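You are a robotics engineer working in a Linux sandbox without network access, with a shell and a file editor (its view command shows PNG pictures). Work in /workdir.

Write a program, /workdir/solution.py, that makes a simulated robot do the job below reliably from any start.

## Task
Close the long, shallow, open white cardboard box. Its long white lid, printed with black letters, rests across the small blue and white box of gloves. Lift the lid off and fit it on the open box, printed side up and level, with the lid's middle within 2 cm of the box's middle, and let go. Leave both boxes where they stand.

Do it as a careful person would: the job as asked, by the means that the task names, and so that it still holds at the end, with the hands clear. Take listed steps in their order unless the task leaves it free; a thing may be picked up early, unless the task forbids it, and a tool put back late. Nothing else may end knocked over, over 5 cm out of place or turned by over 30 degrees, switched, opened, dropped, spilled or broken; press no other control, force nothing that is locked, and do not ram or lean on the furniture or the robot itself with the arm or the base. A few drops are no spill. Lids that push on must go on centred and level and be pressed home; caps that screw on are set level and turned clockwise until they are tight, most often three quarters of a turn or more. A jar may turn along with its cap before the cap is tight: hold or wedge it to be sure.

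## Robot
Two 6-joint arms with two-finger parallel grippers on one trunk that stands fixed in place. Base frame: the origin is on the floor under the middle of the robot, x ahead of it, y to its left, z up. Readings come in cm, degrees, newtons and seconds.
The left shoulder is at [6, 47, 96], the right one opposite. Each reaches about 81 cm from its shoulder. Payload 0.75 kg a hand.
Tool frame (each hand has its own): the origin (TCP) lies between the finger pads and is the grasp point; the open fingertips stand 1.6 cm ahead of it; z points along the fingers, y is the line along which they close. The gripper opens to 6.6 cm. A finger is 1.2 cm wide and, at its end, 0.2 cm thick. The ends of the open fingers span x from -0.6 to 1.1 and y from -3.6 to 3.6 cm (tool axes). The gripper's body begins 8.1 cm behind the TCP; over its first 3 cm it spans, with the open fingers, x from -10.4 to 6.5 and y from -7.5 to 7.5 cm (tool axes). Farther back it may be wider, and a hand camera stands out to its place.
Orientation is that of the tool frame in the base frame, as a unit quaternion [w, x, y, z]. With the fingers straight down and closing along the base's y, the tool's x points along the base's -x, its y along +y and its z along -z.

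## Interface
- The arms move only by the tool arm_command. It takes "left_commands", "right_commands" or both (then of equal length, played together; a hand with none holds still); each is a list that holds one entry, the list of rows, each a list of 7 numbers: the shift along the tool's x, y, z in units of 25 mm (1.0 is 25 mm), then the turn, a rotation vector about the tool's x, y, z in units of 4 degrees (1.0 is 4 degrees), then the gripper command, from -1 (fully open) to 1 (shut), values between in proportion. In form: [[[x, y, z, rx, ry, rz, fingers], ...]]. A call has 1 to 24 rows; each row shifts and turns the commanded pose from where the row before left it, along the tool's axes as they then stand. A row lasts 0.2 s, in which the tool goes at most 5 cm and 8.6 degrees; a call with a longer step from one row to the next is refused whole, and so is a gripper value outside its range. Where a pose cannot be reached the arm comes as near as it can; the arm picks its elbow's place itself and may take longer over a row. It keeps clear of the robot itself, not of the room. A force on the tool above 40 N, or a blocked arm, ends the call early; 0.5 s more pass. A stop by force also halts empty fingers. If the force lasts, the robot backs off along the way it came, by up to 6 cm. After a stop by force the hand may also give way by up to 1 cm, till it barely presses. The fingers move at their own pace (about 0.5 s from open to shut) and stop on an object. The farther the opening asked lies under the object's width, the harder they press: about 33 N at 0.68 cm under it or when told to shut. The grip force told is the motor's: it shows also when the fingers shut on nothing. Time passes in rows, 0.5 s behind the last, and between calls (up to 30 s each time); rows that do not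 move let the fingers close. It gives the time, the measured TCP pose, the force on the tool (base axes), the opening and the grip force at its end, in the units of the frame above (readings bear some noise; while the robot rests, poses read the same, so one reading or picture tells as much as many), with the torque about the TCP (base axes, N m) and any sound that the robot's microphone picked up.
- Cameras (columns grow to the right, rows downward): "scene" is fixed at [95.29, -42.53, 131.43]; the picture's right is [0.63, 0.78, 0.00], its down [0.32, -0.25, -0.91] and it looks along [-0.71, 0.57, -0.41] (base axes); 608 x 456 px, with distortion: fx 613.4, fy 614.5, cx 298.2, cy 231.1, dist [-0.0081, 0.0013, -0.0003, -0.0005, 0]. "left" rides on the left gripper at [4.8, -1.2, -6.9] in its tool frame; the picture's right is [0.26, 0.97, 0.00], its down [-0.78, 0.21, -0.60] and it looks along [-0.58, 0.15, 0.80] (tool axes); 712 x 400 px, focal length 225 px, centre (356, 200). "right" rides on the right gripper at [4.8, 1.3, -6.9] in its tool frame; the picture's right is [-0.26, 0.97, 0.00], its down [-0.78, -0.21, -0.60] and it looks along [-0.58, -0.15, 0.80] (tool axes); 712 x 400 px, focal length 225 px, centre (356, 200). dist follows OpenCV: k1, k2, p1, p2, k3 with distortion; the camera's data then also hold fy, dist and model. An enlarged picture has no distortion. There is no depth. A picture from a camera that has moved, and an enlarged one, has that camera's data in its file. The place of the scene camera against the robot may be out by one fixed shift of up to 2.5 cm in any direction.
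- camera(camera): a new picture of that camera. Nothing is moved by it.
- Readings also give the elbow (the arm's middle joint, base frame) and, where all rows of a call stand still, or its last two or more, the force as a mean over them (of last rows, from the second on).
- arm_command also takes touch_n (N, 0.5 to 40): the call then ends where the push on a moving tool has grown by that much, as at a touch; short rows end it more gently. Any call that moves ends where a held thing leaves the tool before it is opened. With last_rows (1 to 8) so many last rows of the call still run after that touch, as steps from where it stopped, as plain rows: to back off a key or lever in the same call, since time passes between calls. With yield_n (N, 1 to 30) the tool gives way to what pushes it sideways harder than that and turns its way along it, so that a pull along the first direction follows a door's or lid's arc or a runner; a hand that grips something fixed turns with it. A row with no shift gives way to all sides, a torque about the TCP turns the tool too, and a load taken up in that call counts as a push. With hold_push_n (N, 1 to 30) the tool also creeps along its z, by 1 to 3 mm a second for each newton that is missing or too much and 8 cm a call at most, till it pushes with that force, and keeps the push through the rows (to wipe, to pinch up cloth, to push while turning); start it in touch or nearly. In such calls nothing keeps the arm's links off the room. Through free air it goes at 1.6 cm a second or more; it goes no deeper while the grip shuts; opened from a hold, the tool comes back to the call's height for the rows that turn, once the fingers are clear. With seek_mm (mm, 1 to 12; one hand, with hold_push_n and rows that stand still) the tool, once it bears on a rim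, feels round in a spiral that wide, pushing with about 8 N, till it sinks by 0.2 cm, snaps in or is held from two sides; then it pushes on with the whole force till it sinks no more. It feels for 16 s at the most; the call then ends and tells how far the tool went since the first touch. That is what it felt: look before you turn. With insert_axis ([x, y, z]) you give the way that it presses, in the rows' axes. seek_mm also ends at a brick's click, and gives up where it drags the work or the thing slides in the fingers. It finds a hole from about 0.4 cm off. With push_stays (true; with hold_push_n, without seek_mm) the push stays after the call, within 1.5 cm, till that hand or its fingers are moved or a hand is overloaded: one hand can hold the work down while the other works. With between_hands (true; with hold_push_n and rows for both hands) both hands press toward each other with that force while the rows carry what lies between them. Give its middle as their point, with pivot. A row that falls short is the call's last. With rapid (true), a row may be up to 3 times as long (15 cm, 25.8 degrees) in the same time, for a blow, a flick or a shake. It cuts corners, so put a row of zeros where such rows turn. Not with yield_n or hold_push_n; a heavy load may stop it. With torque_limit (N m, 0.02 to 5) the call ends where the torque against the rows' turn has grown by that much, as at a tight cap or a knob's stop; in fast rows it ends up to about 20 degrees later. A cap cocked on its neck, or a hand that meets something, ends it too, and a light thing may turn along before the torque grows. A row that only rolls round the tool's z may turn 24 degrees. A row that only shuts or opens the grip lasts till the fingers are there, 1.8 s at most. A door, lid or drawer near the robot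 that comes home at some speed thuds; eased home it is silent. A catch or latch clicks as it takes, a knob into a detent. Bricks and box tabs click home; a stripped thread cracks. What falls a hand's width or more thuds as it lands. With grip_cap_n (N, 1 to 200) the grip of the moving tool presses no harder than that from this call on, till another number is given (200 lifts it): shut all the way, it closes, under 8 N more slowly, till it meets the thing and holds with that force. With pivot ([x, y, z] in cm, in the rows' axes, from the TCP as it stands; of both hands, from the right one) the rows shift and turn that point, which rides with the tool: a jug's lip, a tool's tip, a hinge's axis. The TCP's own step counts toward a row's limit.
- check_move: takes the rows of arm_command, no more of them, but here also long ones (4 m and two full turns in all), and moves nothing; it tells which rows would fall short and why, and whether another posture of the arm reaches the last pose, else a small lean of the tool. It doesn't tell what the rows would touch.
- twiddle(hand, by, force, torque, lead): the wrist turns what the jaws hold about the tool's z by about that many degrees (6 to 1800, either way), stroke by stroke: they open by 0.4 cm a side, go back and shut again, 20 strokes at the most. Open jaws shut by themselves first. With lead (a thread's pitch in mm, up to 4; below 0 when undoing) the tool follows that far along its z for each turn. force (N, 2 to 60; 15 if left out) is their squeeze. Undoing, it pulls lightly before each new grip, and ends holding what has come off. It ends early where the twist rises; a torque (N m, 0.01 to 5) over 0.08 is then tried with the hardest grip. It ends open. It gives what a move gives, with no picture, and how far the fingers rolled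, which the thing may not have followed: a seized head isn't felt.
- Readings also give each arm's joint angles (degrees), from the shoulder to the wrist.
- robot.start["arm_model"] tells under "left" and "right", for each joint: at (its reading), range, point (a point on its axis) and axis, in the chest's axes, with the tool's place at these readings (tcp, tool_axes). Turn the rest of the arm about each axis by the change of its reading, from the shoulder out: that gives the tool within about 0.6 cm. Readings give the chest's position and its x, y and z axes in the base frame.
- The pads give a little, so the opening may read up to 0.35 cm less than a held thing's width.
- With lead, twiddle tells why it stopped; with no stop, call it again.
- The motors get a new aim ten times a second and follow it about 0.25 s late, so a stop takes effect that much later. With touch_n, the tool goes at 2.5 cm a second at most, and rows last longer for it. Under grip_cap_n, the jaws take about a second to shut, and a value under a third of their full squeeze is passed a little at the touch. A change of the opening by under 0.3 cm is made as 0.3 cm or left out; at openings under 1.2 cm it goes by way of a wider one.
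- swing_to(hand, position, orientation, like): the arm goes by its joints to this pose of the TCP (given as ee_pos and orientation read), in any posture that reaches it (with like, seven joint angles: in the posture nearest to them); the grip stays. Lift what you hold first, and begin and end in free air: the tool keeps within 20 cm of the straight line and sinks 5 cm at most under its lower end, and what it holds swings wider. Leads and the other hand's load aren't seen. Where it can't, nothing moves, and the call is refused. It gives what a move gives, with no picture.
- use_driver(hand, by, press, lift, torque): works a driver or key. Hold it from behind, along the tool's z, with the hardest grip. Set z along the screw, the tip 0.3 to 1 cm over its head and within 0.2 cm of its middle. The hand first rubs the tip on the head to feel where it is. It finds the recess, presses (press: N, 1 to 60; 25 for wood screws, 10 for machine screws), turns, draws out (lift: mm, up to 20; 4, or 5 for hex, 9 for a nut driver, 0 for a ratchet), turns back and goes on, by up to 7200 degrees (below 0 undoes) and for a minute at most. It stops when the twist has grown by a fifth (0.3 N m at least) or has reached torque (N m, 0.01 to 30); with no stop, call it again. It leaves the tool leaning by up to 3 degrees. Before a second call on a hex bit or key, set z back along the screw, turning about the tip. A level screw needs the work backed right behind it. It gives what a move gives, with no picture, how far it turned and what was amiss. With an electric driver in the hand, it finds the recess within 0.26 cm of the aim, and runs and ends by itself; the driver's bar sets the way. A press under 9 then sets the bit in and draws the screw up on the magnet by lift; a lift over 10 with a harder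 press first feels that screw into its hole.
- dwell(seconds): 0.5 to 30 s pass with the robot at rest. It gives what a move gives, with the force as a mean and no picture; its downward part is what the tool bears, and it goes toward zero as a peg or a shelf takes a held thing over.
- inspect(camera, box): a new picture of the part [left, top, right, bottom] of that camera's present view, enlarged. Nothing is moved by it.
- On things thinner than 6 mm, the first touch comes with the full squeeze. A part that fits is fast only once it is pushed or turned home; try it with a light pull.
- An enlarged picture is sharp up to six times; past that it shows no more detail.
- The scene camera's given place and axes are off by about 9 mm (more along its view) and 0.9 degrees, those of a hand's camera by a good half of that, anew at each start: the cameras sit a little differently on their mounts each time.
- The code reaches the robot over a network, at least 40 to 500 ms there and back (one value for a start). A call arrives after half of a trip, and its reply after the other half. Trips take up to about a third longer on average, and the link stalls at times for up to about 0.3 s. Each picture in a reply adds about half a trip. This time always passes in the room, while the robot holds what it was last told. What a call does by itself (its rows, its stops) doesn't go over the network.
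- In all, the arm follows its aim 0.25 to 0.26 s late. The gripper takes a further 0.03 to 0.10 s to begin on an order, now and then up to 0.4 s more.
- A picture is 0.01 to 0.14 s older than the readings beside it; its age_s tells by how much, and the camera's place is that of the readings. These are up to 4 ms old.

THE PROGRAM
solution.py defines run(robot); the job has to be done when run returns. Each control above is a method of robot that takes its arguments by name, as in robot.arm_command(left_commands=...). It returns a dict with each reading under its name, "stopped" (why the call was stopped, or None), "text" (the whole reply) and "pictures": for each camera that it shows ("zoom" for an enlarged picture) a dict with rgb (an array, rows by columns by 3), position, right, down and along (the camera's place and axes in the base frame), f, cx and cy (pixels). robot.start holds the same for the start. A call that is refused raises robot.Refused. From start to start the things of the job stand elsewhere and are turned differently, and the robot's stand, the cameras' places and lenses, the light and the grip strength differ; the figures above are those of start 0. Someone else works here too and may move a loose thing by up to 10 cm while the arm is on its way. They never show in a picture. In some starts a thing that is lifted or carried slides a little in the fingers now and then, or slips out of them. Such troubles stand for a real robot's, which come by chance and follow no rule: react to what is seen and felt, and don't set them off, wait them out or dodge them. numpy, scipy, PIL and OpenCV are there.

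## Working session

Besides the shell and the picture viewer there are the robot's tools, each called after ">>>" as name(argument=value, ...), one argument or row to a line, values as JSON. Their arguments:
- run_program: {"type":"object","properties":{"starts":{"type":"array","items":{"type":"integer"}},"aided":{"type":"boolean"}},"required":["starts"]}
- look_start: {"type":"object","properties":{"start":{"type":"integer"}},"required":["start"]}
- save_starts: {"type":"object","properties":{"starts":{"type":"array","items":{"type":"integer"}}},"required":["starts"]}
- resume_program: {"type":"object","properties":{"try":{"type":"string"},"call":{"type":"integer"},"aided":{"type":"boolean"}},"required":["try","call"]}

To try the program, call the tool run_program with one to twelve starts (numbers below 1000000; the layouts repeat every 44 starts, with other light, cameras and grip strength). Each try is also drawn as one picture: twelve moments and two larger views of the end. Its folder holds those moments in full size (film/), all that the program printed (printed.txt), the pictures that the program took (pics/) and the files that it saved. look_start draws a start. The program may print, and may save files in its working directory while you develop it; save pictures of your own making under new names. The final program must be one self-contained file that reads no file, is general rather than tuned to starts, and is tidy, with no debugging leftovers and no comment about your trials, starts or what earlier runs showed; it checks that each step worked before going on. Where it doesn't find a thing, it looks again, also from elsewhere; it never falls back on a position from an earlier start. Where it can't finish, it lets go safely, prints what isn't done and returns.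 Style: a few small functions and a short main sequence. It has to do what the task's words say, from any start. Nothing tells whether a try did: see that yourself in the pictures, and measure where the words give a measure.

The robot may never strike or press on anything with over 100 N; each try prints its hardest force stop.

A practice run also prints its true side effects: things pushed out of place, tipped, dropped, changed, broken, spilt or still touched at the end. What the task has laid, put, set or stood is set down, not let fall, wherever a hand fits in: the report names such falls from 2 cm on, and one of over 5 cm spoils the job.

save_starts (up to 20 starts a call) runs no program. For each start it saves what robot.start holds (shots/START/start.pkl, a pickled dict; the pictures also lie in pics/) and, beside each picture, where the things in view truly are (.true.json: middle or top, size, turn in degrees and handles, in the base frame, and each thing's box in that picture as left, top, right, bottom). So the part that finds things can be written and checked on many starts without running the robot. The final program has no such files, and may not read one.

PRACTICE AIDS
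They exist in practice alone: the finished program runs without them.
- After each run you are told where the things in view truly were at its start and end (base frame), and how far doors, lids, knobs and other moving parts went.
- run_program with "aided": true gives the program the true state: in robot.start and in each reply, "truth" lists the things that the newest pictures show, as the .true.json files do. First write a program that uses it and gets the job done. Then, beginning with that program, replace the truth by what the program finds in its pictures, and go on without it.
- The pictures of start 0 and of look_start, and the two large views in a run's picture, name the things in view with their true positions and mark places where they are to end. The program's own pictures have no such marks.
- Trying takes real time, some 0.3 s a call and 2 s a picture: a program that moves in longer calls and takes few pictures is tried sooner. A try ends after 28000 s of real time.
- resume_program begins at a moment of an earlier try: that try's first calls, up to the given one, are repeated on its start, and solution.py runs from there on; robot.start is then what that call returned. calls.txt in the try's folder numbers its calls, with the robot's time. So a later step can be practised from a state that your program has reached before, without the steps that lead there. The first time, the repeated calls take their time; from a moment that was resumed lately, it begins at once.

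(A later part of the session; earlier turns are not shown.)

```bash
cd /workdir && sed -n 1,420p solution.py
```

```text
"""Close the chart paper box: take its lid off the glove box and fit it on.

The lid is wider than the gripper opens, so one hand pinches its end from above and below, while the other hand's
camera measures lid against box. The far end is hooked over the box, the near end is let down on the rim, and a light
squeeze draws it home. Both cartons are found by fitting their edges to the pictures of the hands' cameras.
Lengths are in cm and angles in degrees. Poses are 4x4 matrices; a carton's origin is the middle of its top.
"""
import collections
import contextlib
import itertools

import cv2
import numpy as np
from scipy.ndimage import gaussian_filter1d
from scipy.spatial.transform import Rotation as Rot

LID, BOX, GLOVES = np.array([35.8, 13.0, 3.3]), np.array([35.0, 12.2, 3.2]), np.array([12.2, 21.5, 6.6])
CARD = 0.3  # thickness of the cardboard
NEAR_END = LID * [-0.5, 0, -0.5]  # middle of the lid's wall that gets pinched
BITE = 1.4  # how far the fingers reach past that wall
BENCH_Z = 90.0
LID_Z, RIM_Z = BENCH_Z + GLOVES[2] + LID[2], BENCH_Z + BOX[2]
GLARE = 251  # grey value from which a pixel is overexposed

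SIDE, OTHER = {"left": 1, "right": -1}, {"left": "right", "right": "left"}
SHOULDER = {name: np.array([6, 47 * side, 96]) for name, side in SIDE.items()}
REACH, OPENING, FINGERTIP = 60.0, 6.6, 1.6
WRIST = np.array([0, 0, -19.97])  # in the tool frame, like the hand's outermost points below
HAND = np.array([[2.5, 7.5, -9], [2.5, -7.5, -9], [-2.5, 7.5, -9], [-2.5, -7.5, -9], [-10.4, 0, -11], [6.5, 0, -9],
                 [0, 4, -5], [0, -4, -5], [4, 0, -22], [-4, 0, -22]])

# Where to look over the bench from: (hand, camera's place, x and y of the spot looked at)
LID_LOOKOUTS = (("right", (38, -42, 133), (48, -12)), ("right", (36, -48, 133), (48, -24)),
                ("right", (36, -22, 133), (48, 6)), ("left", (24, 20, 133), (50, 5)))
BOX_LOOKOUTS = (("right", (42, -18, 131), (48, 19)), ("right", (38, -28, 133), (48, 5)),
                ("right", (42, -8, 130), (48, 29)), ("left", (24, 34, 133), (52, 24)))

inv, norm = np.linalg.inv, np.linalg.norm
rng = np.random.default_rng(0)


class Trouble(Exception):
    """A step did not work."""


# ---------------------------------------------------------------- geometry

def frame(position=(0, 0, 0), turn=(0, 0, 0)):
    """Poses from positions and rotation vectors; both may be batches."""
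    position, turn = np.broadcast_arrays(np.asarray(position, float), np.asarray(turn, float))
    pose = np.tile(np.eye(4), position.shape[:-1] + (1, 1))
    matrices = Rot.from_rotvec(turn.reshape(-1, 3).copy(), degrees=True).as_matrix()
    pose[..., :3, :3], pose[..., :3, 3] = matrices.reshape(position.shape + (3,)), position
    return pose


def from_axes(position, x, y, z):
    pose = frame(position)
    pose[:3, :3] = Rot.from_matrix(np.c_[x, y, z]).as_matrix()
    return pose


def turn_of(pose):
    return Rot.from_matrix(pose[:3, :3]).as_rotvec(degrees=True)


def turned_about(point, turn):
    return frame(point, turn) @ frame(-np.asarray(point, float))


def between(a, b, share):
    return frame(a[:3, 3] + share * (b[:3, 3] - a[:3, 3]), turn_of(a)) @ frame(turn=share * turn_of(inv(a) @ b))


def apply(pose, points):
    offset = pose[..., None, :3, 3] if np.ndim(points) > 1 else pose[..., :3, 3]
    return np.asarray(points, float) @ np.swapaxes(pose[..., :3, :3], -1, -2) + offset


def unit(v):
    return v / (norm(v, axis=-1, keepdims=True) + 1e-9)


def tilt(pose):
    return np.degrees(np.arccos(np.clip(pose[2, 2], -1, 1)))


def corners(size, z=0.0):
    """Corners of a carton at height z, anticlockwise."""
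    return np.c_[np.array([[1, 1], [-1, 1], [-1, -1], [1, -1]]) * size[:2] / 2, np.full(4, z)]


def gap(a, b):
    """How far the lid's corners at pose a lie from those at pose b, at most."""
    return norm(apply(a, corners(LID)) - apply(b, corners(LID)), axis=1).max()


# ---------------------------------------------------------------- seeing

class View:
    """A grey picture with its camera."""

    def __init__(self, picture, mount_error):
        self.grey = picture["rgb"].astype(np.float32).mean(2)
        self.dark, self.glare = 0.42 * np.percentile(self.grey, 85), np.mean(self.grey > GLARE)
        self.f, self.centre = picture["f"], np.array([picture["cx"], picture["cy"]]) - 0.5
        self.pose = from_axes(*(picture[k] for k in ("position", "right", "down", "along"))) @ mount_error

    @property
    def eye(self):
        return self.pose[:3, 3]

    def slopes(self):
        """The brightness gradient as complex numbers, near 1 in size on any edge and 0 on the dark arms."""
        gy, gx = np.gradient(cv2.GaussianBlur(self.grey, (0, 0), 1.0))
        lit = cv2.dilate(self.grey, np.ones((5, 5))) > self.dark
        return np.complex64(lit * (gx + 1j * gy) / np.sqrt(gx * gx + gy * gy + 3))

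    def project(self, pose, points):
        p = apply(inv(self.pose) @ pose, points)
        return p[..., :2] / np.maximum(p[..., 2:], 0.5) * self.f + self.centre

    def levelling(self, pose):
        """The turn about the camera that makes this pose level: it undoes the camera's tilt error."""
        return turned_about(self.eye, unit(np.cross(pose[:3, 2], [0, 0, 1])) * tilt(pose))


def sample(image, uv, outside=0.0):
    flat = uv.reshape(-1, uv.shape[-2], 2).astype(np.float32)
    parts = [cv2.remap(image, flat[i:i + 30000], None, cv2.INTER_LINEAR, borderValue=outside)
             for i in range(0, len(flat), 30000)]
    return np.concatenate(parts).reshape(uv.shape[:-1] + image.shape[2:])


def carton_edges(size, eye):
    """Edges of the lid or box that face the eye: (start, end, sign of the brightness step to their left)."""
    top, foot, inner = corners(size), corners(size, -size[2]), corners(size - 2 * CARD)
    facing = np.cross(np.roll(top, -1, 0) - top, eye - top)[:, 2] < 0
    edges = []
    for i, j in zip(range(4), (1, 2, 3, 0)):
        if facing[i] or eye[2] > 0:
            edges.append((top[i], top[j], int(eye[2] > 4 and (size is BOX or not facing[i]))))
        if facing[i]:
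            edges.append((foot[i], foot[j], int(size is BOX)))
        if facing[i] or facing[j]:
            edges.append((top[j], foot[j], 0))
        if size is BOX:
            edges.append((inner[i], inner[j], -1))
    return edges


def finger_edges(width):
    """Outline of the fingers' ends in the tool frame, as the hand's own camera sees it."""
    edges = []
    for s in (1, -1):
        line = np.array([[1.31, 1.51, -1.4], [0.73, 0.15, 1.6], [0.73, 0, 1.6], [-0.26, 0, 1.6], [-1.68, 0.37, -2.4]])
        line = (line + [0, width / 2, 0]) * [1, s, 1]
        edges += [(line[i], line[i + 1], 0) for i in (0, 2, 3)]
    return edges


def edge_steps(view, edges, pose, reach):
    """Cut the edges into pieces and find the brightness steps within reach (px) across each.
    Gives the steps' offsets and strengths, the pieces' weights and shifts per change of pose, and the share in view."""
    pieces, signs, weight = [], [], []
    for a, b, sign in edges:
        n = 2 + int(norm(b - a) / 3.5)
        cuts = np.linspace(a, b, n + 1)
        pieces += list(zip(cuts[:-1], cuts[1:]))
        signs += [sign] * n
        weight += [np.clip(5 / n, 0.5, 1)] * n
    pieces, signs, weight = np.array(pieces), np.array(signs), np.array(weight)
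    middle = pieces.mean(1)
    a, b = view.project(pose, pieces[:, 0]), view.project(pose, pieces[:, 1])
    left = unit(b - a)[:, ::-1] * [1, -1]
    offsets = np.arange(-reach - 2, reach + 2.1, 0.5)
    line = a[:, None] + (b - a)[:, None] * np.linspace(0.08, 0.92, 20)[:, None]
    strip = sample(view.grey, line[:, None] + offsets[:, None, None] * left[:, None, None], np.nan)
    near = strip[:, np.abs(offsets) <= 4]
    seen = (near.max(1).min(1) > view.dark) & (near.mean(2).min(1) < GLARE)
    slope = np.nan_to_num(2 * gaussian_filter1d(strip.mean(2), 1.5, order=1, mode="nearest"))
    size = np.abs(slope)
    before, after = np.roll(size, 1, 1), np.roll(size, -1, 1)
    peak = (size >= before) & (size > after)
    strength = peak * size ** 2 / (size ** 2 + 4.0) * np.where(slope * signs[:, None] < 0, 0.2, 1)
    place = offsets + peak * 0.25 * (before - after) / np.minimum(before + after - 2 * size, -1e-6)
    moved = view.project(pose @ frame(0.01 * np.eye(6)[:, :3], 0.01 * np.eye(6)[:, 3:]), middle)
    jacobian = ((moved - view.project(pose, middle)) * left).sum(2).T / 0.01
    use = seen & (norm(b - a, axis=1) > 5)
    return place[use], strength[use], weight[use], jacobian[use], seen.mean()


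def best_change(place, strength, jacobian, prior, reach):
    """Random search for the change of pose that puts the most edge pieces on steps."""
    grid, rows, best = np.arange(-reach, reach + 0.1, 0.5), np.arange(len(place)), np.zeros((1, 6))
    for width in reach * np.array([0.3, 0.2, 0.15, 0.1, 0.07]):
        blur = np.exp(-0.5 * ((place[:, None] - grid[:, None]) / (0.7 * max(width, 1))) ** 2)
        table = (strength[:, None] * blur).max(2)
        scatter = inv(jacobian.T @ jacobian / len(place) / (0.6 * width) ** 2 + prior * (0.3 * reach / width) ** 2)
        tries = best[:, None] + rng.multivariate_normal(np.zeros(6), scatter, (len(best), 3000 // len(best)))
        tries = tries.reshape(-1, 6)
        index = np.clip(np.rint(2 * (tries @ jacobian.T + reach)), 0, len(grid) - 1).astype(int)
        best = tries[np.argsort(0.3 * (tries @ prior * tries).sum(1) - table[rows, index].sum(1))[:30]]
    return best[0]


def fit(view, edges_from, pose, reach, spread=(2, 2, 2, 5, 5, 5)):
    """Move the pose (by about spread at most) until the model's edges lie on the picture's.
    Gives the pose, how well the edges in view match (0 to 1), and the share of them in view."""
    prior, change = np.diag(1 / np.square(spread)), np.zeros(6)
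    for reach in (reach, reach // 2 + 1, 3, 2):
        edges = edges_from(apply(inv(pose), view.eye))
        place, strength, weight, jacobian, in_view = edge_steps(view, edges, pose, reach)
        if len(place) < 6:
            return pose, 0.0, in_view
        change = best_change(place, strength * weight[:, None], jacobian, prior, reach) if reach > 3 else np.zeros(6)
        for _ in range(4):
            match = strength * np.exp(-0.5 * ((place - (jacobian @ change)[:, None]) / 1.2) ** 2)
            pull = jacobian.T * match.max(1) * weight
            change = np.linalg.solve(pull @ jacobian + prior, pull @ place[np.arange(len(place)), match.argmax(1)])
        pose = pose @ frame(change[:3], change[3:])
    return pose, np.average(match.max(1), weights=weight), in_view


def climb(view, edges, poses, blur, turns=1.5, doubt=lambda poses: 0):
    """Let many guessed poses climb to where the edges lie on the picture's; gives the best distinct ones."""
    starts, ends, signs = map(np.array, zip(*edges))
    signed, weight = np.abs(signs) > 0, norm(ends - starts, axis=1) ** 0.4
    field = np.dstack([view.slopes(), view.slopes() ** 2]).view(np.float32)
    px_per_cm = view.f / norm(apply(poses[:99], (starts + ends) / 2) - view.eye, axis=2).mean()

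    def rate(poses):
        a, b = view.project(poses, starts), view.project(poses, ends)
        seen = sample(blurred, a[..., None, :] + (b - a)[..., None, :] * np.linspace(0.04, 0.96, 12)[:, None]).mean(-2)
        left = unit(b - a) @ [1j, -1]
        agree = np.where(signed, seen[..., :2] @ [1, 1j] * -left.conj(), seen[..., 2:] @ [1, 1j] * left.conj() ** 2)
        return np.sqrt(np.maximum(agree.real, 0)) @ weight / weight.sum() - doubt(poses)

    pivot, diagonal = frame((starts + ends).mean(0) / 2), np.array([starts.min(0), starts.max(0)])
    for cm, count in ((1.2, 300), (0.8, 200), (0.6, 150), (0.4, 100), (0.3, 100), (0.2, 100)):
        blurred = cv2.GaussianBlur(field, (0, 0), blur * cm * min(px_per_cm, 12))
        poses = poses[np.argsort(-rate(poses))[:10 * count]]
        cells = np.floor(apply(poses, diagonal) / (cm * norm(diagonal[1] - diagonal[0]) / 19)).reshape(-1, 6)
        poses = poses[np.sort(np.unique(cells, axis=0, return_index=True)[1])[:count]]
        for _ in range(2):
            noise = rng.normal(size=(len(poses), 20, 6)) * cm * (np.arange(20) > 0)[:, None]
            tries = poses[:, None] @ pivot @ frame(0.5 * noise[..., :3], turns * noise[..., 3:]) @ inv(pivot)
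            poses = tries[np.arange(len(poses)), rate(tries).argmax(1)]
    best = []
    for pose in poses[np.argsort(-rate(poses))]:
        if len(best) < 10 and all(gap(pose, other) > 1.2 for other in best):
            best.append(pose)
    return best


def find(view, size, candidates, plausible, least):
    """Fit the lid or box from each candidate pose; gives the best plausible one, or None."""
    found = []
    for pose in candidates:
        reach = 4 + int(0.8 * view.f / norm(pose[:3, 3] - view.eye))
        pose, match, in_view = fit(view, lambda eye: carton_edges(size, eye), pose, reach)
        if plausible(pose) and in_view > 0.5:
            found.append((match * min(in_view + 0.25, 1), pose))
    match, pose = max(found, key=lambda f: f[0], default=(0, None))
    return pose if match > least else None


def find_level(view, size, centre, radius, least, seeds=(), n=80000):
    """The lid or box lying level, turned any way, around a centre; the camera's own tilt is a little unsure."""
    poses = frame(centre + rng.uniform(-1, 1, (n, 3)) * [radius, radius, 0], rng.uniform(-90, 90, (n, 1)) * [0, 0, 1])
    guesses = turned_about(view.eye, rng.normal(size=(n, 3)) * [3, 3, 0]) @ poses
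    outline = [(a, b, int(size is LID)) for a, b in zip(corners(size), np.roll(corners(size), -1, 0))]
    return find(view, size, [*seeds, *climb(view, outline, guesses, 1)],
                lambda pose: tilt(pose) < 12 and abs((view.levelling(pose) @ pose)[2, 3] - centre[2]) < 3, least)


def find_lid(view, expected, cm, least):
    """The lid within about cm of the expected pose."""
    def plausible(pose):
        change = inv(expected) @ pose
        return norm(turn_of(change)[:2]) < 7 + 3 * cm and norm(apply(change, NEAR_END) - NEAR_END) < 3 * cm

    guesses = guesses_near(expected @ frame(NEAR_END), cm, 2.5 * cm) @ frame(-NEAR_END)
    candidates = climb(view, carton_edges(LID, apply(inv(expected), view.eye)), guesses, 0.5)
    return find(view, LID, [expected] + candidates, plausible, least)


def find_wall(view, lid):
    """The lid's pose from close up, where only its end wall shows: a plain face between four edges. None if unclear."""
    to_wall = frame(NEAR_END)
    face = np.array([[0, 1, 1], [0, -1, 1], [0, -1, -1], [0, 1, -1]]) * LID / 2
    edges = [(a, b, 0) for a, b in zip(face, np.roll(face, -1, 0))]
    inside = np.array(list(itertools.product([0], np.linspace(-5.5, 5.5, 8), np.linspace(-1.4, 1.1, 8))))
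    view.grey = cv2.medianBlur(view.grey, 5)
    busy = cv2.GaussianBlur(np.float32(np.abs(view.slopes()) > 0.7), (0, 0), 2)

    def doubt(walls):
        change = inv(lid @ to_wall) @ walls
        stray = np.square(change[..., :3, 3] / 8).sum(-1) + np.square(change[..., :3, :3] - np.eye(3)).sum((-1, -2)) * 2
        return stray + 2 * sample(busy, view.project(walls, inside)).mean(-1)

    found = []
    for wall in climb(view, edges, guesses_near(lid @ to_wall, 0.8, 1.5), 0.7, 0.7, doubt):
        wall, match, in_view = fit(view, lambda eye: edges, wall, 8, (0.5, 0.5, 0.5, 1.5, 0.7, 1.5))
        found.append((match * (in_view + 2) / 3 - doubt(wall), wall @ inv(to_wall)))
    match, pose = max(found, key=lambda f: f[0])
    return pose if match > 0.5 else None


def guesses_near(pose, cm, degrees, n=20000):
    return pose @ frame(rng.normal(size=(n, 3)) * cm, rng.normal(size=(n, 3)) * degrees)


def same_way(pose, like):
    """The carton looks alike turned by half a turn: take the pose that points like the other."""
    return pose if pose[:3, 0] @ like[:3, 0] > 0 else pose @ frame(turn=[0, 0, 180])


# ---------------------------------------------------------------- moving

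class Arm:
    """One arm with its gripper and camera."""

    def __init__(self, robot, name):
        self.robot, self.name, self.grip, self.reply = robot, name, 1.0, robot.start
        self.mount_error, self.mount_match = np.eye(4), 0.7
        self.whole = View(robot.start["pictures"][name], self.mount_error)
        self.mount, self.aim = inv(self.pose) @ self.whole.pose, self.pose

    @property
    def pose(self):
        pose = frame(self.reply[self.name + "_ee_pos"])
        pose[:3, :3] = Rot.from_quat(np.roll(self.reply[self.name + "_orientation"], -1)).as_matrix()
        return pose

    @property
    def width(self):
        return self.reply[self.name + "_width"]

    @property
    def joints(self):
        return np.array(self.reply[self.name + "_joint angles"])

    def accept(self, reply, aim):
        self.reply = reply
        failed = reply["stopped"] or norm((self.pose - aim)[:3, 3]) > 6.5
        self.aim = self.pose if failed else aim
        if failed:
            raise Trouble(reply["stopped"] or "the %s hand did not get where it was sent" % self.name)

    def play(self, path, **options):
        """Command the tool through these poses, one a row; never so far out that the elbow straightens."""
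        reaches = apply(np.array(path), WRIST) - SHOULDER[self.name]
        path = [frame(-unit(reach) * max(0, norm(reach) - REACH)) @ pose for reach, pose in zip(reaches, path)]
        for i in range(0, len(path), 24):
            poses = [self.aim] + path[i:i + 24]
            steps = [inv(a) @ b for a, b in zip(poses, poses[1:])]
            rows = [np.r_[step[:3, 3] / 2.5, turn_of(step) / 4, self.grip].tolist() for step in steps]
            self.accept(self.robot.arm_command(**{self.name + "_commands": [rows]}, **options), poses[-1])

    def open_to(self, width, force=200):
        self.grip = float(np.clip(1 - 2 * width / OPENING, -1, 1))
        self.play([self.aim] * 3, grip_cap_n=force)

    def slack(self, goal):
        """The lead that waist, shoulder and elbow still lack to start toward the goal against their friction."""
        shoulder, wrist = SHOULDER[self.name], apply(self.pose, WRIST)
        across = np.cross([0, 0, 1], wrist - shoulder)
        axes = np.array([[0, 0, 1], unit(across), unit(across)])
        points = np.array([shoulder, shoulder, self.reply[self.name + "_elbow"]])
        jacobian = np.radians(np.cross(axes, wrist - points)).T
        way, lead = (np.linalg.lstsq(jacobian, apply(pose, WRIST) - wrist, rcond=0.03)[0] for pose in (goal, self.aim))
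        lack = np.where(way > 0, [0.15, -0.2, 0.05], [-0.15, -0.05 * norm(across), -0.75]) - lead
        lack = np.clip(lack, -3.5, 3.5) * (np.abs(way) > 0.12) * (lack * way > 0)
        return np.linalg.multi_dot([turned_about(point, turn) for point, turn in zip(points, axes * lack[:, None])])

    def move(self, goal, step=1.5, tries=1):
        """Go straight toward the goal, step cm a row; each further try makes up for what the soft joints left over.
        A hand that already bears on something goes no deeper."""
        for _ in range(tries):
            if self.reply[self.name + "_contact_force"][2] > 20:
                goal = frame([0, 0, max(0, self.pose[2, 3] - goal[2, 3])]) @ goal
            way = inv(self.pose) @ goal
            shift, turn = norm(way[:3, 3]), norm(turn_of(way))
            if shift < 0.15 and turn < 0.45:
                return
            start, n = self.slack(goal) @ self.aim, 1 + int(max(shift, turn / 2) / step)
            self.play([between(self.aim, start, 0.5)] + [between(start, start @ way, i / n) for i in range(n + 1)])

    def rise(self, height):
        """Go straight up toward this height, as far as the joints allow."""
        goals = [frame([0, 0, up]) @ self.pose for up in np.arange(height - self.pose[2, 3], 0, -1)]
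        reachable = (goal for goal in goals if postures(self.name, [frame([0, 0, 2]) @ goal])[1] > 0)
        self.move(next(reachable, self.pose), step=3)

    def displaced(self, now, goal):
        """The pose to command so that the tool, seen at now, gets to goal."""
        pose = goal @ inv(now) @ self.pose
        pose[:3, 3] = self.pose[:3, 3] + goal[:3, 3] - now[:3, 3]
        return pose

    def swing(self, goal, joints):
        quat = np.roll(Rot.from_matrix(goal[:3, :3]).as_quat(), 1)
        self.accept(self.robot.swing_to(hand=self.name, position=goal[:3, 3].tolist(), orientation=quat.tolist(),
                                        like=joints.tolist()), goal)

    def look(self, points=None):
        """A picture from the hand's camera, enlarged to these points, and taken again if overexposed."""
        box = [0, 0, *self.whole.grey.shape[::-1]]
        if points is not None:
            uv = self.whole.project(self.whole.pose @ inv(self.pose @ self.mount @ self.mount_error), points)
            box = np.r_[np.clip(uv.min(0) - 20, 0, np.subtract(box[2:], 80)), np.clip(uv.max(0) + 20, 80, box[2:])]
        views = []
        while len(views) < 4 and all(view.glare > 0.1 for view in views):
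            reply = self.robot.inspect(camera=self.name, box=[int(v) for v in box])
            views.append(View(reply["pictures"]["zoom"], self.mount_error))
        return min(views, key=lambda view: view.glare)

    def aimed(self, eye, points, right):
        """The tool pose that puts the camera at eye with the points high in the picture, clear of the fingers."""
```

```bash
cd /workdir && sed -n 420,720p solution.py
```

```text
        """The tool pose that puts the camera at eye with the points high in the picture, clear of the fingers."""
        along = unit(np.mean(points, 0) - eye)
        down = unit(np.cross(along, right))
        camera = from_axes(eye, np.cross(down, along), down, along)
        highest = np.degrees(np.arctan2(*apply(inv(camera), points).T[1:])).min()
        return camera @ frame(turn=[max(-26, -39 - highest), 0, 0]) @ inv(self.mount)


def postures(name, poses):
    """Joint angles along a path of tool poses, elbow up, and their least margin to the limits (degrees)."""
    side, upper, fore, offset = SIDE[name], 30.58, 30.0, 11.3
    poses = np.array(poses)
    x, y, z = (apply(poses, WRIST) - SHOULDER[name]).T
    distance = np.sqrt(x * x + y * y + z * z)
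    bend = np.degrees(np.arccos(np.clip((distance ** 2 - upper ** 2 - fore ** 2) / (2 * upper * fore), -1, 1)))
    waist, lean = np.degrees(np.arctan2(y, x)), np.degrees(np.arctan2(np.hypot(x, y), z)) - bend * 0.495
    forearm = Rot.from_euler("ZY", np.c_[waist, lean + bend - 90], degrees=True)
    tool = Rot.from_matrix(poses[:, :3, :3]) * Rot.from_euler("y", -90, degrees=True)
    wrist = (forearm.inv() * tool).as_euler("XYX", degrees=True)
    options = []
    for angles in (wrist, wrist * [1, -1, 1] - 180 * np.sign(wrist[0]) * [1, 0, 1]):
        roll, pitch, twist = np.unwrap(angles, period=360, axis=0).T
        joints = np.c_[-side * waist, lean - offset, 0 * x, bend + offset, -side * roll, pitch, -side * twist]
        margins = [175 - abs(roll), 175 - abs(twist), pitch + 105, 126 - pitch, abs(pitch), 70 - joints[:, 1],
                   5 * (upper + fore - distance), 3 * (np.hypot(x, y) - 11), 130 - abs(waist)]
        options.append((joints, np.min(margins)))
    return max(options, key=lambda option: option[1])


def swing_to_view(arm, eye, target, length=(1, 0, 0)):
    """Aim the hand's camera at the target, with length across the picture."""
    poses = [arm.aimed(eye, [target], np.multiply(length, s)) for s in (1, -1)]
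    pose = max(poses, key=lambda p: min(postures(arm.name, [p])[1], 20) - abs(postures(arm.name, [p])[0][0, 4]) / 30)
    arm.swing(pose, postures(arm.name, [pose])[0][0])


# ---------------------------------------------------------------- planning

def at_wall(hold, slope, tcp):
    """Tool pose in the lid's frame, with the fingers one above the other, sloping toward the foot of its -x wall.
    A hold is (place along that wall, skew from straight on, side that the hand's camera is on)."""
    across, skew, side = hold
    approach = frame([-LID[0] / 2, across, -LID[2]], [0, 0, skew]) @ frame(turn=[0, slope, 0])
    return approach @ from_axes([tcp[0], -0.25 * side, tcp[1]], [0, side, 0], [0, 0, side], [1, 0, 0])


def pinch(hold, slope=4):
    """One finger on top of the lid, the other under its wall."""
    s, c, bite = np.sin(np.radians(slope)), np.cos(np.radians(slope)), BITE / np.cos(np.radians(hold[1])) ** 0.7
    return at_wall(hold, slope, (bite - FINGERTIP, ((LID[2] + bite * s) / c + 0.09 * bite) / 2))


def straddle(hold, slope=39):
    """Open fingers, one tip on top of the lid, the other on the box's wall below it; they close along the lid."""
    _, skew, camera_side = hold
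    drop = frame([0, 0, LID[2] - OPENING * np.cos(np.radians(slope))])
    tips = drop @ at_wall((0, 0, camera_side), slope, (0, OPENING / 2))
    return tips @ frame([0.25, 0, 0], [0, skew * camera_side, 0]) @ frame([-0.25, 0, -FINGERTIP])


def viewpoint(lid, hold, far):
    """A pose on the way in to the pinch: just before the wall (far = 0), or looking down at it from above (1)."""
    across, skew, camera_side = hold
    grasp = pinch((across * (1 - far), skew + far * (5 * camera_side - skew / 2), camera_side))
    retreat = frame(turn=[32 * far * camera_side, 0, 0]) @ frame([0, 0, -3.5 - 11 * far])
    return frame([0, 0, 5 * far]) @ lid @ grasp @ retreat


def over_box(low, beyond, aside, height, pitch=6, roll=7, yaw=-2):
    """Lid pose in the box's frame, tipped toward its far corner on the side low, with that corner's foot placed.
    It is turned a little, as the box will be when that corner nudges it."""
    corner = LID * [0.5, 0.5 * low, -1]
    place = frame([corner[0] + beyond, corner[1] + low * aside, height], [0, 0, low * yaw])
    return place @ frame(turn=[0, pitch, 0]) @ frame(turn=[-low * roll, 0, 0]) @ frame(-corner)


AJAR = over_box(0, 0, 0, -3, 5, 0)


def beside_box(low):
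    """Where the lid first hovers: high enough for the glove box, and short of what stands behind the box."""
    return frame([-1, 3.5 * low, 7 + LID[2]], [0, -2.5, 0])


def swivelled(lid, degrees):
    """The lid turned about the glove box's far edge."""
    return lid @ turned_about([GLOVES[0] / 2, 0, 0], [0, 0, degrees])


def depth_in(points, pose, size, margin):
    """How deep the points reach into a carton that is grown by the margin all round, and half of it on top."""
    local = apply(inv(pose), points)
    return np.minimum((size[:2] / 2 + margin - np.abs(local[:, :2])).min(1), margin / 2 - local[:, 2])


def crowding(poses, lid, box):
    """How deep the hand reaches toward either box, or in beside the two, where the bench's apparatus stands."""
    points = apply(np.array(poses), HAND).reshape(-1, 3)
    x, y, z = points.T
    aside = y - apply(box, corners(BOX))[:, 1].max()
    left = np.maximum(np.minimum(x - 32, aside + 2), 3 * np.minimum(x - 29, aside - 3))
    right = np.minimum(np.minimum(x - 45, min(lid[1, 3] - 16, -24) - y), 112 - z)
    gloves = depth_in(points, lid @ frame([0, 0, -LID[2]]), GLOVES, 3)
    return sum(max(0, depth.max()) for depth in (left, right, 2 * gloves, 2 * depth_in(points, box, BOX, 3)))


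Plan = collections.namedtuple("Plan", "cost hand hold joints lid box low swivel")


def best_hold(lid, box, missed, swivel=0):
    """The hand and pinch with most room to put the lid on the box, or only to swivel it by so many degrees."""
    low, best = np.sign(apply(inv(box), lid[:3, 3])[1]), Plan(np.inf, *[None] * 7)
    for hold in itertools.product((0, 3, -3), range(-60, 61, 15), (1, -1)):
        across, skew, camera_side = hold
        grasp = pinch(hold)
        path = [viewpoint(lid, hold, far) for far in (1, 0.7, 0.4, 0.2, 0)] + [lid @ grasp]
        if swivel:
            path += [swivelled(lid, swivel * share) @ grasp for share in (0.3, 0.6, 1)]
        else:
            path += [between(frame([0, 0, 5]) @ lid @ grasp, box @ beside_box(low) @ grasp, i / 4) for i in range(5)]
            path += [box @ over_box(low, 1, 0, -1) @ grasp]
            path += [frame([0, 0, 1]) @ box @ AJAR @ pinch(hold, slope) for slope in (20, 38)]
            path += [viewpoint(box @ AJAR, hold, 0.7), box @ AJAR @ straddle(hold)]
        path.append(path[-1] @ frame([0, 0, -4]))
        cost = (skew / 45) ** 2 if swivel else (skew / 22) ** 2 + 8 * (abs(skew) > 45)
        cost += abs(across) / 2 + 2 * crowding(path, lid, box) + norm(turn_of(inv(lid @ grasp) @ path[-2])) / 60
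        cost += 2 * max(0, -camera_side * np.sin(np.radians(skew)) * (across * camera_side + 3))
        for hand in SIDE:
            joints, margin = postures(hand, path)
            stretch = 0 if swivel else max(0, norm(apply(path[-2], WRIST) - SHOULDER[hand]) - 42)
            total = cost + max(0, 25 - margin) ** 2 / 25 + (stretch / 6) ** 2 + 5 * missed.count((hand, hold))
            if margin > 3 and total < best.cost:
                best = Plan(total, hand, hold, joints[0], lid, box, low, swivel)
    return best


def plan(lid, box, missed):
    """Choose the lid's end, the hand and the pinch; if that is cramped, swivel the lid on the glove box first."""
    half_turn, options = frame(turn=[0, 0, 180]), []
    for start, end in itertools.product((lid, lid @ half_turn), (box, box @ half_turn)):
        options.append(best_hold(start, end, missed))
    if min(option.cost for option in options) > 6:
        start = same_way(lid, frame())
        for degrees in (-65, -50, -35, -20, 20, 35):
            first = best_hold(start, box, missed, degrees)
            then = best_hold(swivelled(start, degrees), same_way(box, start), missed)
            options.append(first._replace(cost=3 + abs(degrees) / 30 + first.cost / 2 + then.cost))
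    best = min(options, key=lambda option: option.cost)
    if not best.hand:
        raise Trouble("no hand can both take the lid and put it on")
    return best


def stage(box, low):
    """The points that must be in view while the lid goes on."""
    hovering = apply(beside_box(low), corners(LID))
    return apply(box, np.vstack([corners(BOX, -BOX[2]), corners(LID, 4 + LID[2]), hovering]))


def vantage(arm, box, low):
    """A pose of the free hand from which its camera sees that stage, large and past the fingers."""
    points, options = stage(box, low), []
    for *eye, sign in itertools.product(range(20, 60, 4), range(-25, 40, 5), (127, 131, 135), (1, -1)):
        along = unit(points.mean(0) - eye)
        for right in (box[:3, 0], np.cross(along, [0, 0, 1])):
            pose = arm.aimed(eye, points, sign * right)
            lowest = arm.whole.project(arm.whole.pose @ inv(pose @ arm.mount), points)[:, 1].max()
            joints, margin = postures(arm.name, [pose])
            cost = norm(points.mean(0) - eye) + max(0, lowest - 160) / 2 + abs(joints[0, 4]) / 30
            cost += 60 * abs(along[2] + 0.82) + 10 * abs(along @ box[:3, 0]) + 20 * max(0, SIDE[arm.name] * along[1])
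            if margin > 12 and not crowding([pose], frame(), box):
                options.append((cost, pose, joints[0]))
    if not options:
        raise Trouble("the free hand has no view of the box")
    return min(options, key=lambda option: option[0])[1:]


# ---------------------------------------------------------------- the job

def around(pose, size, margin):
    return apply(pose, np.vstack([corners(size + 2 * margin, z) for z in (0, -size[2])]))


def spot(arm, size, centre, radius, least):
    """Find the lid or box lying level near centre, then measure it enlarged. Gives its pose and that view, or None."""
    for zoom in (around(frame(centre), np.zeros(3), 22), None):
        view = arm.look(zoom)
        pose = find_level(view, size, centre, radius, 0.45)
        if pose is not None:
            view = arm.look(around(pose, size, 3))
            pose = find_level(view, size, np.r_[pose[:2, 3], centre[2]], 7, least, [pose])
        if pose is not None:
            return pose, view
    return None, None


def survey(arms, size, height, lookouts):
    """Look over the bench from one place after another, until the thing shows whole, clear of the fingers."""
    found = []
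    for name, eye, target in lookouts:
        with contextlib.suppress(arms[name].robot.Refused):
            swing_to_view(arms[name], eye, [*target, height])
            pose, view = spot(arms[name], size, np.array([*target, height]), 28, 0.64 if size is BOX else 0.78)
            if view:
                found.append(view.levelling(pose) @ pose)
                if sample(view.grey, view.project(frame(), around(pose, size, -1))).min() > view.dark:
                    return found[-1]
    if not found:
        raise Trouble("the %s is nowhere to be seen" % ("box" if size is BOX else "lid"))
    return found[0]


class Watcher:
    """The free hand, held still, whose camera measures the lid against the box."""

    def __init__(self, arm, box):
        self.arm, self.box, self.level, self.view = arm, box, np.eye(4), None

    def take_post(self, low):
        arm = self.arm
        arm.swing(*vantage(arm, self.box, low))
        self.find_box()
        camera = arm.pose @ arm.mount
        arm.move(arm.aimed(camera[:3, 3], stage(inv(self.level) @ self.box, low), camera[:3, 0]), tries=2)
        self.find_box()

    def find_box(self):
        """Measure the box and the camera's tilt. In its old place a partial match will do: the lid may hide some."""
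        for radius, least in ((14, 0.64), (2, 0.52)):
            seen, view = spot(self.arm, BOX, self.box[:3, 3], radius, least)
            if view:
                self.level = view.levelling(seen)
                self.box = self.level @ same_way(seen, self.box)
                return
        raise Trouble("the box is not where it was")

    def search(self, expected):
        """The lid's pose, or None."""
        for cm, least in ((1, 0.85), (1.5, 0.82), (2.5, 0.8), (3.5, 0.8), (1, 0.75), (2, 0.7)):
            self.view = self.arm.look(np.vstack([around(self.box, BOX, 0), around(expected, LID, cm)]))
            self.view.pose = self.level @ self.view.pose
            lid = find_lid(self.view, expected, cm, least)
            if lid is not None:
                return same_way(lid, expected)
        return None

    def box_stands(self, lid):
        """Whether what the lid left visible of the box, in the last picture, is where it was."""
        cv2.fillConvexPoly(self.view.grey, cv2.convexHull(np.int32(self.view.project(frame(), around(lid, LID, 0)))), 0)
        _, match, in_view = fit(self.view, lambda eye: carton_edges(BOX, eye), self.box, 3, [0.1] * 6)
        return in_view < 0.25 or match > 0.33


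def calibrate(arm, view):
    """Find where the camera really sits from the outline of the open fingers; the clearest outline so far counts."""
    view.grey, view.dark = cv2.GaussianBlur(np.float32(view.grey > 1.25 * view.dark), (0, 0), 1) * 50, -1
    guesses = arm.pose @ frame([(0, 0, 0), *itertools.product((-0.6, 0.6), repeat=3)])
    fits = (fit(view, lambda eye: finger_edges(arm.width), guess, 30, [0.5] * 3 + [0.3] * 3) for guess in guesses)
    seen, match, _ = max(fits, key=lambda f: f[1])
    if match > arm.mount_match:
        arm.mount_error, arm.mount_match = arm.mount_error @ inv(view.pose) @ arm.pose @ inv(seen) @ view.pose, match


def sight(arm, lid, spreads):
    """The lid as this hand's own camera sees it."""
    for cm in spreads:
        view = arm.look(around(lid, LID, 2 * cm))
        seen = find_lid(view, lid, cm, 0.75)
        if seen is not None:
            return seen
    raise Trouble("the lid is not where it was")


def closer_look(arm, lid):
    """The lid from nearby, where it may be cut off so that only its end wall tells."""
    view = arm.look(around(lid, LID, 2))
    seen = find_lid(view, lid, 0.7, 0.75)
    seen = find_wall(view, lid) if seen is None else seen
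    return sight(arm, lid, (1.5,)) if seen is None else seen


def take(arm, lid, hold, joints):
    """Steer the open fingers round the lid's end by sight, and pinch it. Gives the lid's pose."""
    first = viewpoint(lid, hold, 1)
    arm.swing(frame([0, 0, 2]) @ first, joints)
    arm.open_to(OPENING)
    calibrate(arm, arm.look())
    lid = sight(arm, lid, (2, 3.5))
    arm.move(viewpoint(lid, hold, 0.4), step=2, tries=2)
    lid = closer_look(arm, lid)
    arm.move(viewpoint(lid, hold, 0), tries=3)
    if arm.mount_match < 0.85:
        calibrate(arm, arm.look())
    for _ in range(4):
        seen = find_wall(arm.look(), lid)
        lid = lid if seen is None else seen
        if norm((lid @ pinch(hold) - arm.pose)[:3, 3]) < 0.3:
            break
        arm.move(lid @ pinch(hold), step=1, tries=3)
    arm.open_to(0)
    if abs(arm.width - LID[2]) > 0.8:
```

```bash
cd /workdir && sed -n 720,990p solution.py
```

```text
    if abs(arm.width - LID[2]) > 0.8:
        raise Trouble("the fingers missed the lid")
    return lid


def back_off(arm):
    """Open the fingers, draw them out and raise the hand."""
    with contextlib.suppress(Trouble, arm.robot.Refused):
        arm.open_to(OPENING)
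        if arm.pose[2, 3] < 107:
            arm.move(arm.pose @ frame([0, 0, -5]))
    with contextlib.suppress(Trouble, arm.robot.Refused):
        arm.rise(116)


@contextlib.contextmanager
def going_on(*arms):
    """If a step fails, say so, let go, get these hands clear and go on."""
    try:
        yield
    except (Trouble, arms[0].robot.Refused) as trouble:
        print("Trouble:", trouble)
        for arm in arms:
            back_off(arm)


def park(arm):
    """Bring the hand home; where the joints find no way, it first goes part of the way in a straight line."""
    home = frame([20, 28 * SIDE[arm.name], 120], [0, 170, 0])
    for _ in range(3):
        with contextlib.suppress(arm.robot.Refused):
            arm.swing(home, postures(arm.name, [home])[0][0])
            return arm.open_to(0)
        arm.move(frame(8 * unit((home - arm.pose)[:3, 3])) @ arm.pose, step=3)


def raised(lid):
    return frame([0, 0, 4]) @ lid @ frame(turn=[0, -3, 0])


def set_back(arm, lid, hold):
    """Set the held lid down on the glove box."""
    arm.move(raised(lid) @ pinch(hold), step=2)
    arm.move(lid @ pinch(hold), step=0.7, tries=2)


def pick(arms, lid, box, missed):
    """Pinch the lid in a way that suits putting it on. Gives the plan and the lid's pose as the holding hand saw it."""
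    for _ in range(3):
        way = plan(lid, box, missed)
        holder = arms[way.hand]
        if abs(arms[OTHER[way.hand]].pose[1, 3]) < 22 or arms[OTHER[way.hand]].pose[2, 3] < 118:
            park(arms[OTHER[way.hand]])
        missed.append((way.hand, way.hold))
        seen = take(holder, way.lid, way.hold, way.joints)
        if not way.swivel:
            return way, seen
        for share in (0, 0.3, 0.6):
            holder.move(raised(swivelled(seen, way.swivel * share)) @ pinch(way.hold))
        set_back(holder, swivelled(seen, way.swivel), way.hold)
        back_off(holder)
        lid = swivelled(way.lid, way.swivel)
        missed.pop()
    raise Trouble("there is no room to put the lid on")


class Carrier:
    """The hand that holds the lid, steered by what the watcher sees."""

    def __init__(self, arm, hold, watcher):
        self.arm, self.hold, self.watcher = arm, hold, watcher
        self.in_hand = inv(pinch(hold))

    @property
    def lid(self):
        """The lid's pose in the box's frame."""
        return inv(self.watcher.box) @ self.arm.pose @ self.in_hand

    def steer(self, goal, within=0.5, tries=1, step=1.0):
        """Bring the lid to a pose in the box's frame."""
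        arm, grasp = self.arm, pinch(self.hold)
        for _ in range(tries):
            arm.move(arm.displaced(self.watcher.box @ self.lid @ grasp, self.watcher.box @ goal @ grasp), step)
            seen = self.watcher.search(arm.pose @ self.in_hand)
            if seen is None:
                raise Trouble("the lid is not where the hand should have it")
            self.in_hand = inv(arm.pose) @ seen
            self.check_grip()
            if gap(self.lid, goal) < within:
                break

    def check_grip(self):
        if self.arm.width < LID[2] - 0.45:
            raise Trouble("the lid has slid in the fingers")

    def bring_back(self, lid):
        """Carry the lid back above the pose it was taken from: higher if it droops, aside if it has turned.
        Gives the pose to set it down at."""
        slip = pinch(self.hold) @ self.in_hand
        droop = max(0, -slip[2, 0] * LID[0] + abs(slip[2, 1]) * LID[1] / 2 - 2)
        lid = lid @ frame([0, -slip[1, 3], 0])
        self.arm.rise(104 + droop)
        self.arm.move(frame([0, 0, droop]) @ raised(lid) @ pinch(self.hold), step=2)
        return lid


def hook(carrier, low):
    """Dip one far corner of the lid beside the box's, then sweep it down against that corner, so that the other one
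    clears the rim too. The lid keeps its slant and direction all the way, as the joints lag when they turn back."""
    carrier.steer(beside_box(low), 2.0, 3, step=2)
    carrier.steer(over_box(low, 1.0, 1.2, 4.0, pitch=2), 1.0, 3)
    if not carrier.watcher.box_stands(carrier.arm.pose @ carrier.in_hand):
        return False
    carrier.steer(over_box(low, 1.2, 1.2, 2.0), 0.7, 3)
    carrier.steer(over_box(low, 0.9, 0.9, 0.5), 0.5, 3)
    carrier.steer(over_box(low, 0.6, 0.4, -0.4), 0.6, 2)
    carrier.steer(over_box(low, -0.1, -0.9, -2.0), step=0.6)
    carrier.steer(over_box(low, -0.3, -0.9, -2.2, 7.5, 0))
    if apply(carrier.lid, corners(LID, -LID[2]))[[0, 3], 2].max() < -0.9:
        return True
    draw_clear(carrier, low)
    return False


def draw_clear(carrier, low):
    """With the lid's dipped corner, draw the box's far end a little away from whatever stands in the other's way."""
    carrier.steer(over_box(low, 0.2, 0.6, -1.2, yaw=1), 0.6, 2)
    carrier.steer(over_box(low, -1.4, 2.2, -1.2, yaw=3.5), step=0.6)


def let_down(carrier):
    """Rest the lid's near end on the lower finger, then draw that out, ever steeper, until the wall slides off it."""
    arm, watcher, foot = carrier.arm, carrier.watcher, [-LID[0] / 2, carrier.hold[0], -LID[2]]
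    back, axis = -watcher.box[:3, 0], unit(np.cross([0, 0, 1], arm.pose[:3, 2]))
    rise = 2.3 - apply(carrier.lid, foot)[2] + (OPENING - arm.width) / 2
    arm.open_to(4.5)
    arm.move(frame([0, 0, rise]) @ arm.pose, tries=3)
    arm.open_to(OPENING)
    lid = watcher.search(watcher.box @ over_box(0, -0.3, 0, -3, 8.5, 0))
    rise = 0 if lid is None else 2.3 - apply(inv(watcher.box) @ lid, foot)[2]
    start = frame([0, 0, rise]) @ arm.pose
    tip = apply(start, [0, -carrier.hold[2] * OPENING / 2, 0])
    slope = -np.degrees(np.arcsin(start[2, 2]))
    for degrees, cm in ((slope, 0), (22, 0.6), (32, 1.5), (45, 2.6), (45, 4.5)):
        arm.move(frame(cm * back) @ turned_about(tip, (degrees - slope) * axis) @ start, tries=2)


def squarest(arm, way, lid):
    """The hold for the squeeze: as nearly along the lid as the arm has room for."""
    _, skew, camera_side = way.hold
    for share in (0, 0.25, 0.5, 0.75, 1):
        hold = (0, share * skew, camera_side)
        path = [viewpoint(lid, hold, 0.7), lid @ straddle(hold), lid @ straddle(hold) @ frame([0, 0, -4])]
        joints, margin = postures(arm.name, [arm.pose] + path)
        if margin > 8 and np.abs(joints[0] - arm.joints).max() < 45 and not crowding(path, way.lid, way.box):
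            break
    return hold


def squeeze_home(arm, lid, hold, nudge):
    """Back the box's wall with one finger while the other draws the lid against it, so that its raised end drops.
    The lower finger first pushes the box by nudge cm, away from the bench's edge. Tells whether the lid gave."""
    pose = straddle(hold)
    arm.move(viewpoint(lid, hold, 0.7), step=2)
    arm.swing(frame([0, 0, 1]) @ viewpoint(lid, hold, 0.7), arm.joints)
    lid = sight(arm, lid, (1.2, 2, 3))
    arm.move(lid @ frame([-2.5, 0, 2]) @ pose, tries=2)
    view = arm.look()
    closer = [seen for seen in (find_lid(view, lid, 0.8, 0.7), find_wall(view, lid)) if seen is not None] or [lid]
    lid = frame(apply(np.array(closer), NEAR_END).mean(0) - apply(lid, NEAR_END)) @ lid
    arm.move(lid @ frame([-0.3, 0, 0.6]) @ pose, step=0.7, tries=2)
    lid = frame(nudge * lid[:3, 0] * [1, 1, 0]) @ lid
    arm.move(lid @ frame([-0.3, 0, 0.6]) @ pose, step=0.3, tries=2)
    arm.move(lid @ frame([-0.3, 0, -0.25]) @ pose, step=0.5)
    arm.open_to(4.3, force=8)
    tips = apply(arm.pose, [0, 0, FINGERTIP])
    arm.play([frame(-share * lid[:3, 0]) @ turned_about(tips, -share * (12 - abs(hold[1]) / 15) * lid[:3, 1]) @ arm.aim
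              for share in np.linspace(0, 1, 36)])
    gave = arm.width < 4.5
    arm.open_to(OPENING)
    for lift, back in ((0.4, 1), (0.3, 3)):
        arm.move(frame([0, 0, lift]) @ arm.pose @ frame([0, 0, -back]), step=1, tries=2)
    return gave


def carry_over(carrier, way, lid):
    """Lift the pinched lid and hook its far end over the box; where that fails, measure the box anew."""
    holder, watcher = carrier.arm, carrier.watcher
    if norm((watcher.box - way.box)[:2, 3]) > 5:
        raise Trouble("the box has been moved")
    holder.move(raised(lid) @ pinch(way.hold), tries=2)
    carrier.check_grip()
    for _ in range(3):
        if hook(carrier, way.low):
            return
        carrier.steer(over_box(way.low, -0.5, 2.2, 4.0, pitch=2, yaw=2))
        carrier.steer(beside_box(way.low))
        carrier.bring_back(lid)
        watcher.find_box()
    raise Trouble("the lid's far end would not go over the box")


def lay_on(arms, way, lid):
    """Lay the pinched lid on the box, far end hooked; if that fails, it goes back on the glove box.
    Gives the watcher, and the box's pose as the holding hand reckons it."""
    holder, free = arms[way.hand], arms[OTHER[way.hand]]
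    watcher = Watcher(free, way.box)
    carrier = Carrier(holder, way.hold, watcher)
    try:
        watcher.take_post(way.low)
        carry_over(carrier, way, lid)
    except (Trouble, holder.robot.Refused):
        if holder.width > 1 and norm((holder.pose - lid @ pinch(way.hold))[:3, 3]) > 1.5:
            set_back(holder, carrier.bring_back(lid), way.hold)
        park(free)
        raise
    box = frame((holder.pose - watcher.box @ carrier.lid @ pinch(way.hold))[:3, 3]) @ watcher.box
    with going_on(holder):
        let_down(carrier)
    return watcher, box


def seat(arm, way, watcher, box):
    """Work the lid's raised end down until the watcher sees all four corners home. box is its pose for this hand."""
    guesses = [AJAR, frame([0, 0, CARD])]
    for squeezes in range(7):
        sightings = (watcher.search(watcher.box @ guess) for guess in guesses)
        seen = next((lid for lid in sightings if lid is not None), None)
        if seen is None:
            back_off(arm)
            continue
        lid = inv(watcher.box) @ seen
        if apply(lid, corners(LID))[:, 2].max() < 1.4:
            return norm(lid[:2, 3]) < 5
        if squeezes == 6 or norm(lid[:2, 3]) > 3.8:
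            break
        guesses = [lid, frame([*lid[:2, 3], CARD], turn_of(lid) * [0, 0, 1])]
        with going_on(arm):
            nudge = np.clip(min(squeezes + 0.2, 2.5) - lid[0, 3], 0.3, 2)
            if squeeze_home(arm, box @ lid, squarest(arm, way, box @ lid), nudge):
                guesses.reverse()
    return False


def get_ready(arm):
    """Raise the hand clear of the bench, toward its own side."""
    calibrate(arm, View(arm.robot.start["pictures"][arm.name], arm.mount_error))
    (x, y, _), side = arm.pose[:3, 3], SIDE[arm.name]
    with going_on(arm):
        arm.move(frame([min(0, 27 - x), side * max(0, 22 - side * y), 10]) @ arm.pose, step=4)


def run(robot):
    arms, missed, closed = {name: Arm(robot, name) for name in SIDE}, [], False
    for arm in arms.values():
        get_ready(arm)
    for _ in range(6):
        with going_on(*arms.values()):
            for arm in sorted(arms.values(), key=lambda arm: -arm.pose[2, 3]):
                park(arm)
            box = survey(arms, BOX, RIM_Z, BOX_LOOKOUTS)
            lid = survey(arms, LID, LID_Z, LID_LOOKOUTS)
            way, lid = pick(arms, lid, box, missed)
            watcher, box = lay_on(arms, way, lid)
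            closed = seat(arms[way.hand], way, watcher, box)
            back_off(arms[way.hand])
            break
    if not closed:
        print("Not done: the lid is not seated on the box.")
```

```bash
cd /workdir && ls runs/077_start898 && cat runs/077_start898/printed.txt && wc -l runs/077_start898/calls.txt && tail -60 runs/077_start898/calls.txt | cut -c1-220; ls runs/077_start898/pics | tail -40
```

```text
calls.txt
film
film.png
pics
printed.txt
solution.py
Trouble: the lid has slid in the fingers
Trouble: the box is nowhere to be seen
Trouble: the box is nowhere to be seen
Trouble: the box is nowhere to be seen
Trouble: the box is nowhere to be seen
Trouble: the box is nowhere to be seen
Not done: the lid is not seated on the box.
257 runs/077_start898/calls.txt
198 297.8 s inspect
199 301.2 s swing_to
200 301.5 s inspect
201 302.8 s inspect
202 305.9 s arm_command
203 307.6 s arm_command
204 310.0 s swing_to
205 311.9 s arm_command
206 313.8 s swing_to
207 315.6 s arm_command
208 317.6 s swing_to
209 317.8 s inspect
210 319.2 s inspect
211 321.4 s swing_to
212 321.6 s inspect
213 322.8 s inspect
214 325.1 s swing_to
215 325.4 s inspect
216 326.6 s inspect
217 329.9 s swing_to
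218 330.1 s inspect
219 331.4 s inspect
220 334.2 s arm_command
221 336.0 s arm_command
222 338.4 s swing_to
223 340.1 s arm_command
224 342.0 s swing_to
225 343.8 s arm_command
226 345.8 s swing_to
227 346.0 s inspect
228 347.4 s inspect
229 349.6 s swing_to
230 349.9 s inspect
231 351.1 s inspect
232 353.5 s swing_to
233 353.8 s inspect
234 355.0 s inspect
235 358.3 s swing_to
236 358.6 s inspect
237 359.8 s inspect
238 362.6 s arm_command
239 364.3 s arm_command
240 366.7 s swing_to
241 368.4 s arm_command
242 370.3 s swing_to
243 372.1 s arm_command
244 374.1 s swing_to
245 374.4 s inspect
246 375.6 s inspect
247 377.8 s swing_to
248 378.0 s inspect
249 379.3 s inspect
250 381.6 s swing_to
251 381.9 s inspect
252 383.1 s inspect
253 386.4 s swing_to
254 386.7 s inspect
255 387.8 s inspect
256 390.5 s arm_command
257 392.3 s arm_command
251_zoom.json
251_zoom.png
252_zoom.json
252_zoom.png
254_zoom.json
254_zoom.png
255_zoom.json
255_zoom.png
264_zoom.json
264_zoom.png
265_zoom.json
265_zoom.png
267_zoom.json
267_zoom.png
268_zoom.json
268_zoom.png
270_zoom.json
270_zoom.png
271_zoom.json
271_zoom.png
274_zoom.json
274_zoom.png
275_zoom.json
275_zoom.png
283_zoom.json
283_zoom.png
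284_zoom.json
284_zoom.png
287_zoom.json
287_zoom.png
288_zoom.json
288_zoom.png
290_zoom.json
290_zoom.png
291_zoom.json
291_zoom.png
293_zoom.json
293_zoom.png
294_zoom.json
294_zoom.png
```

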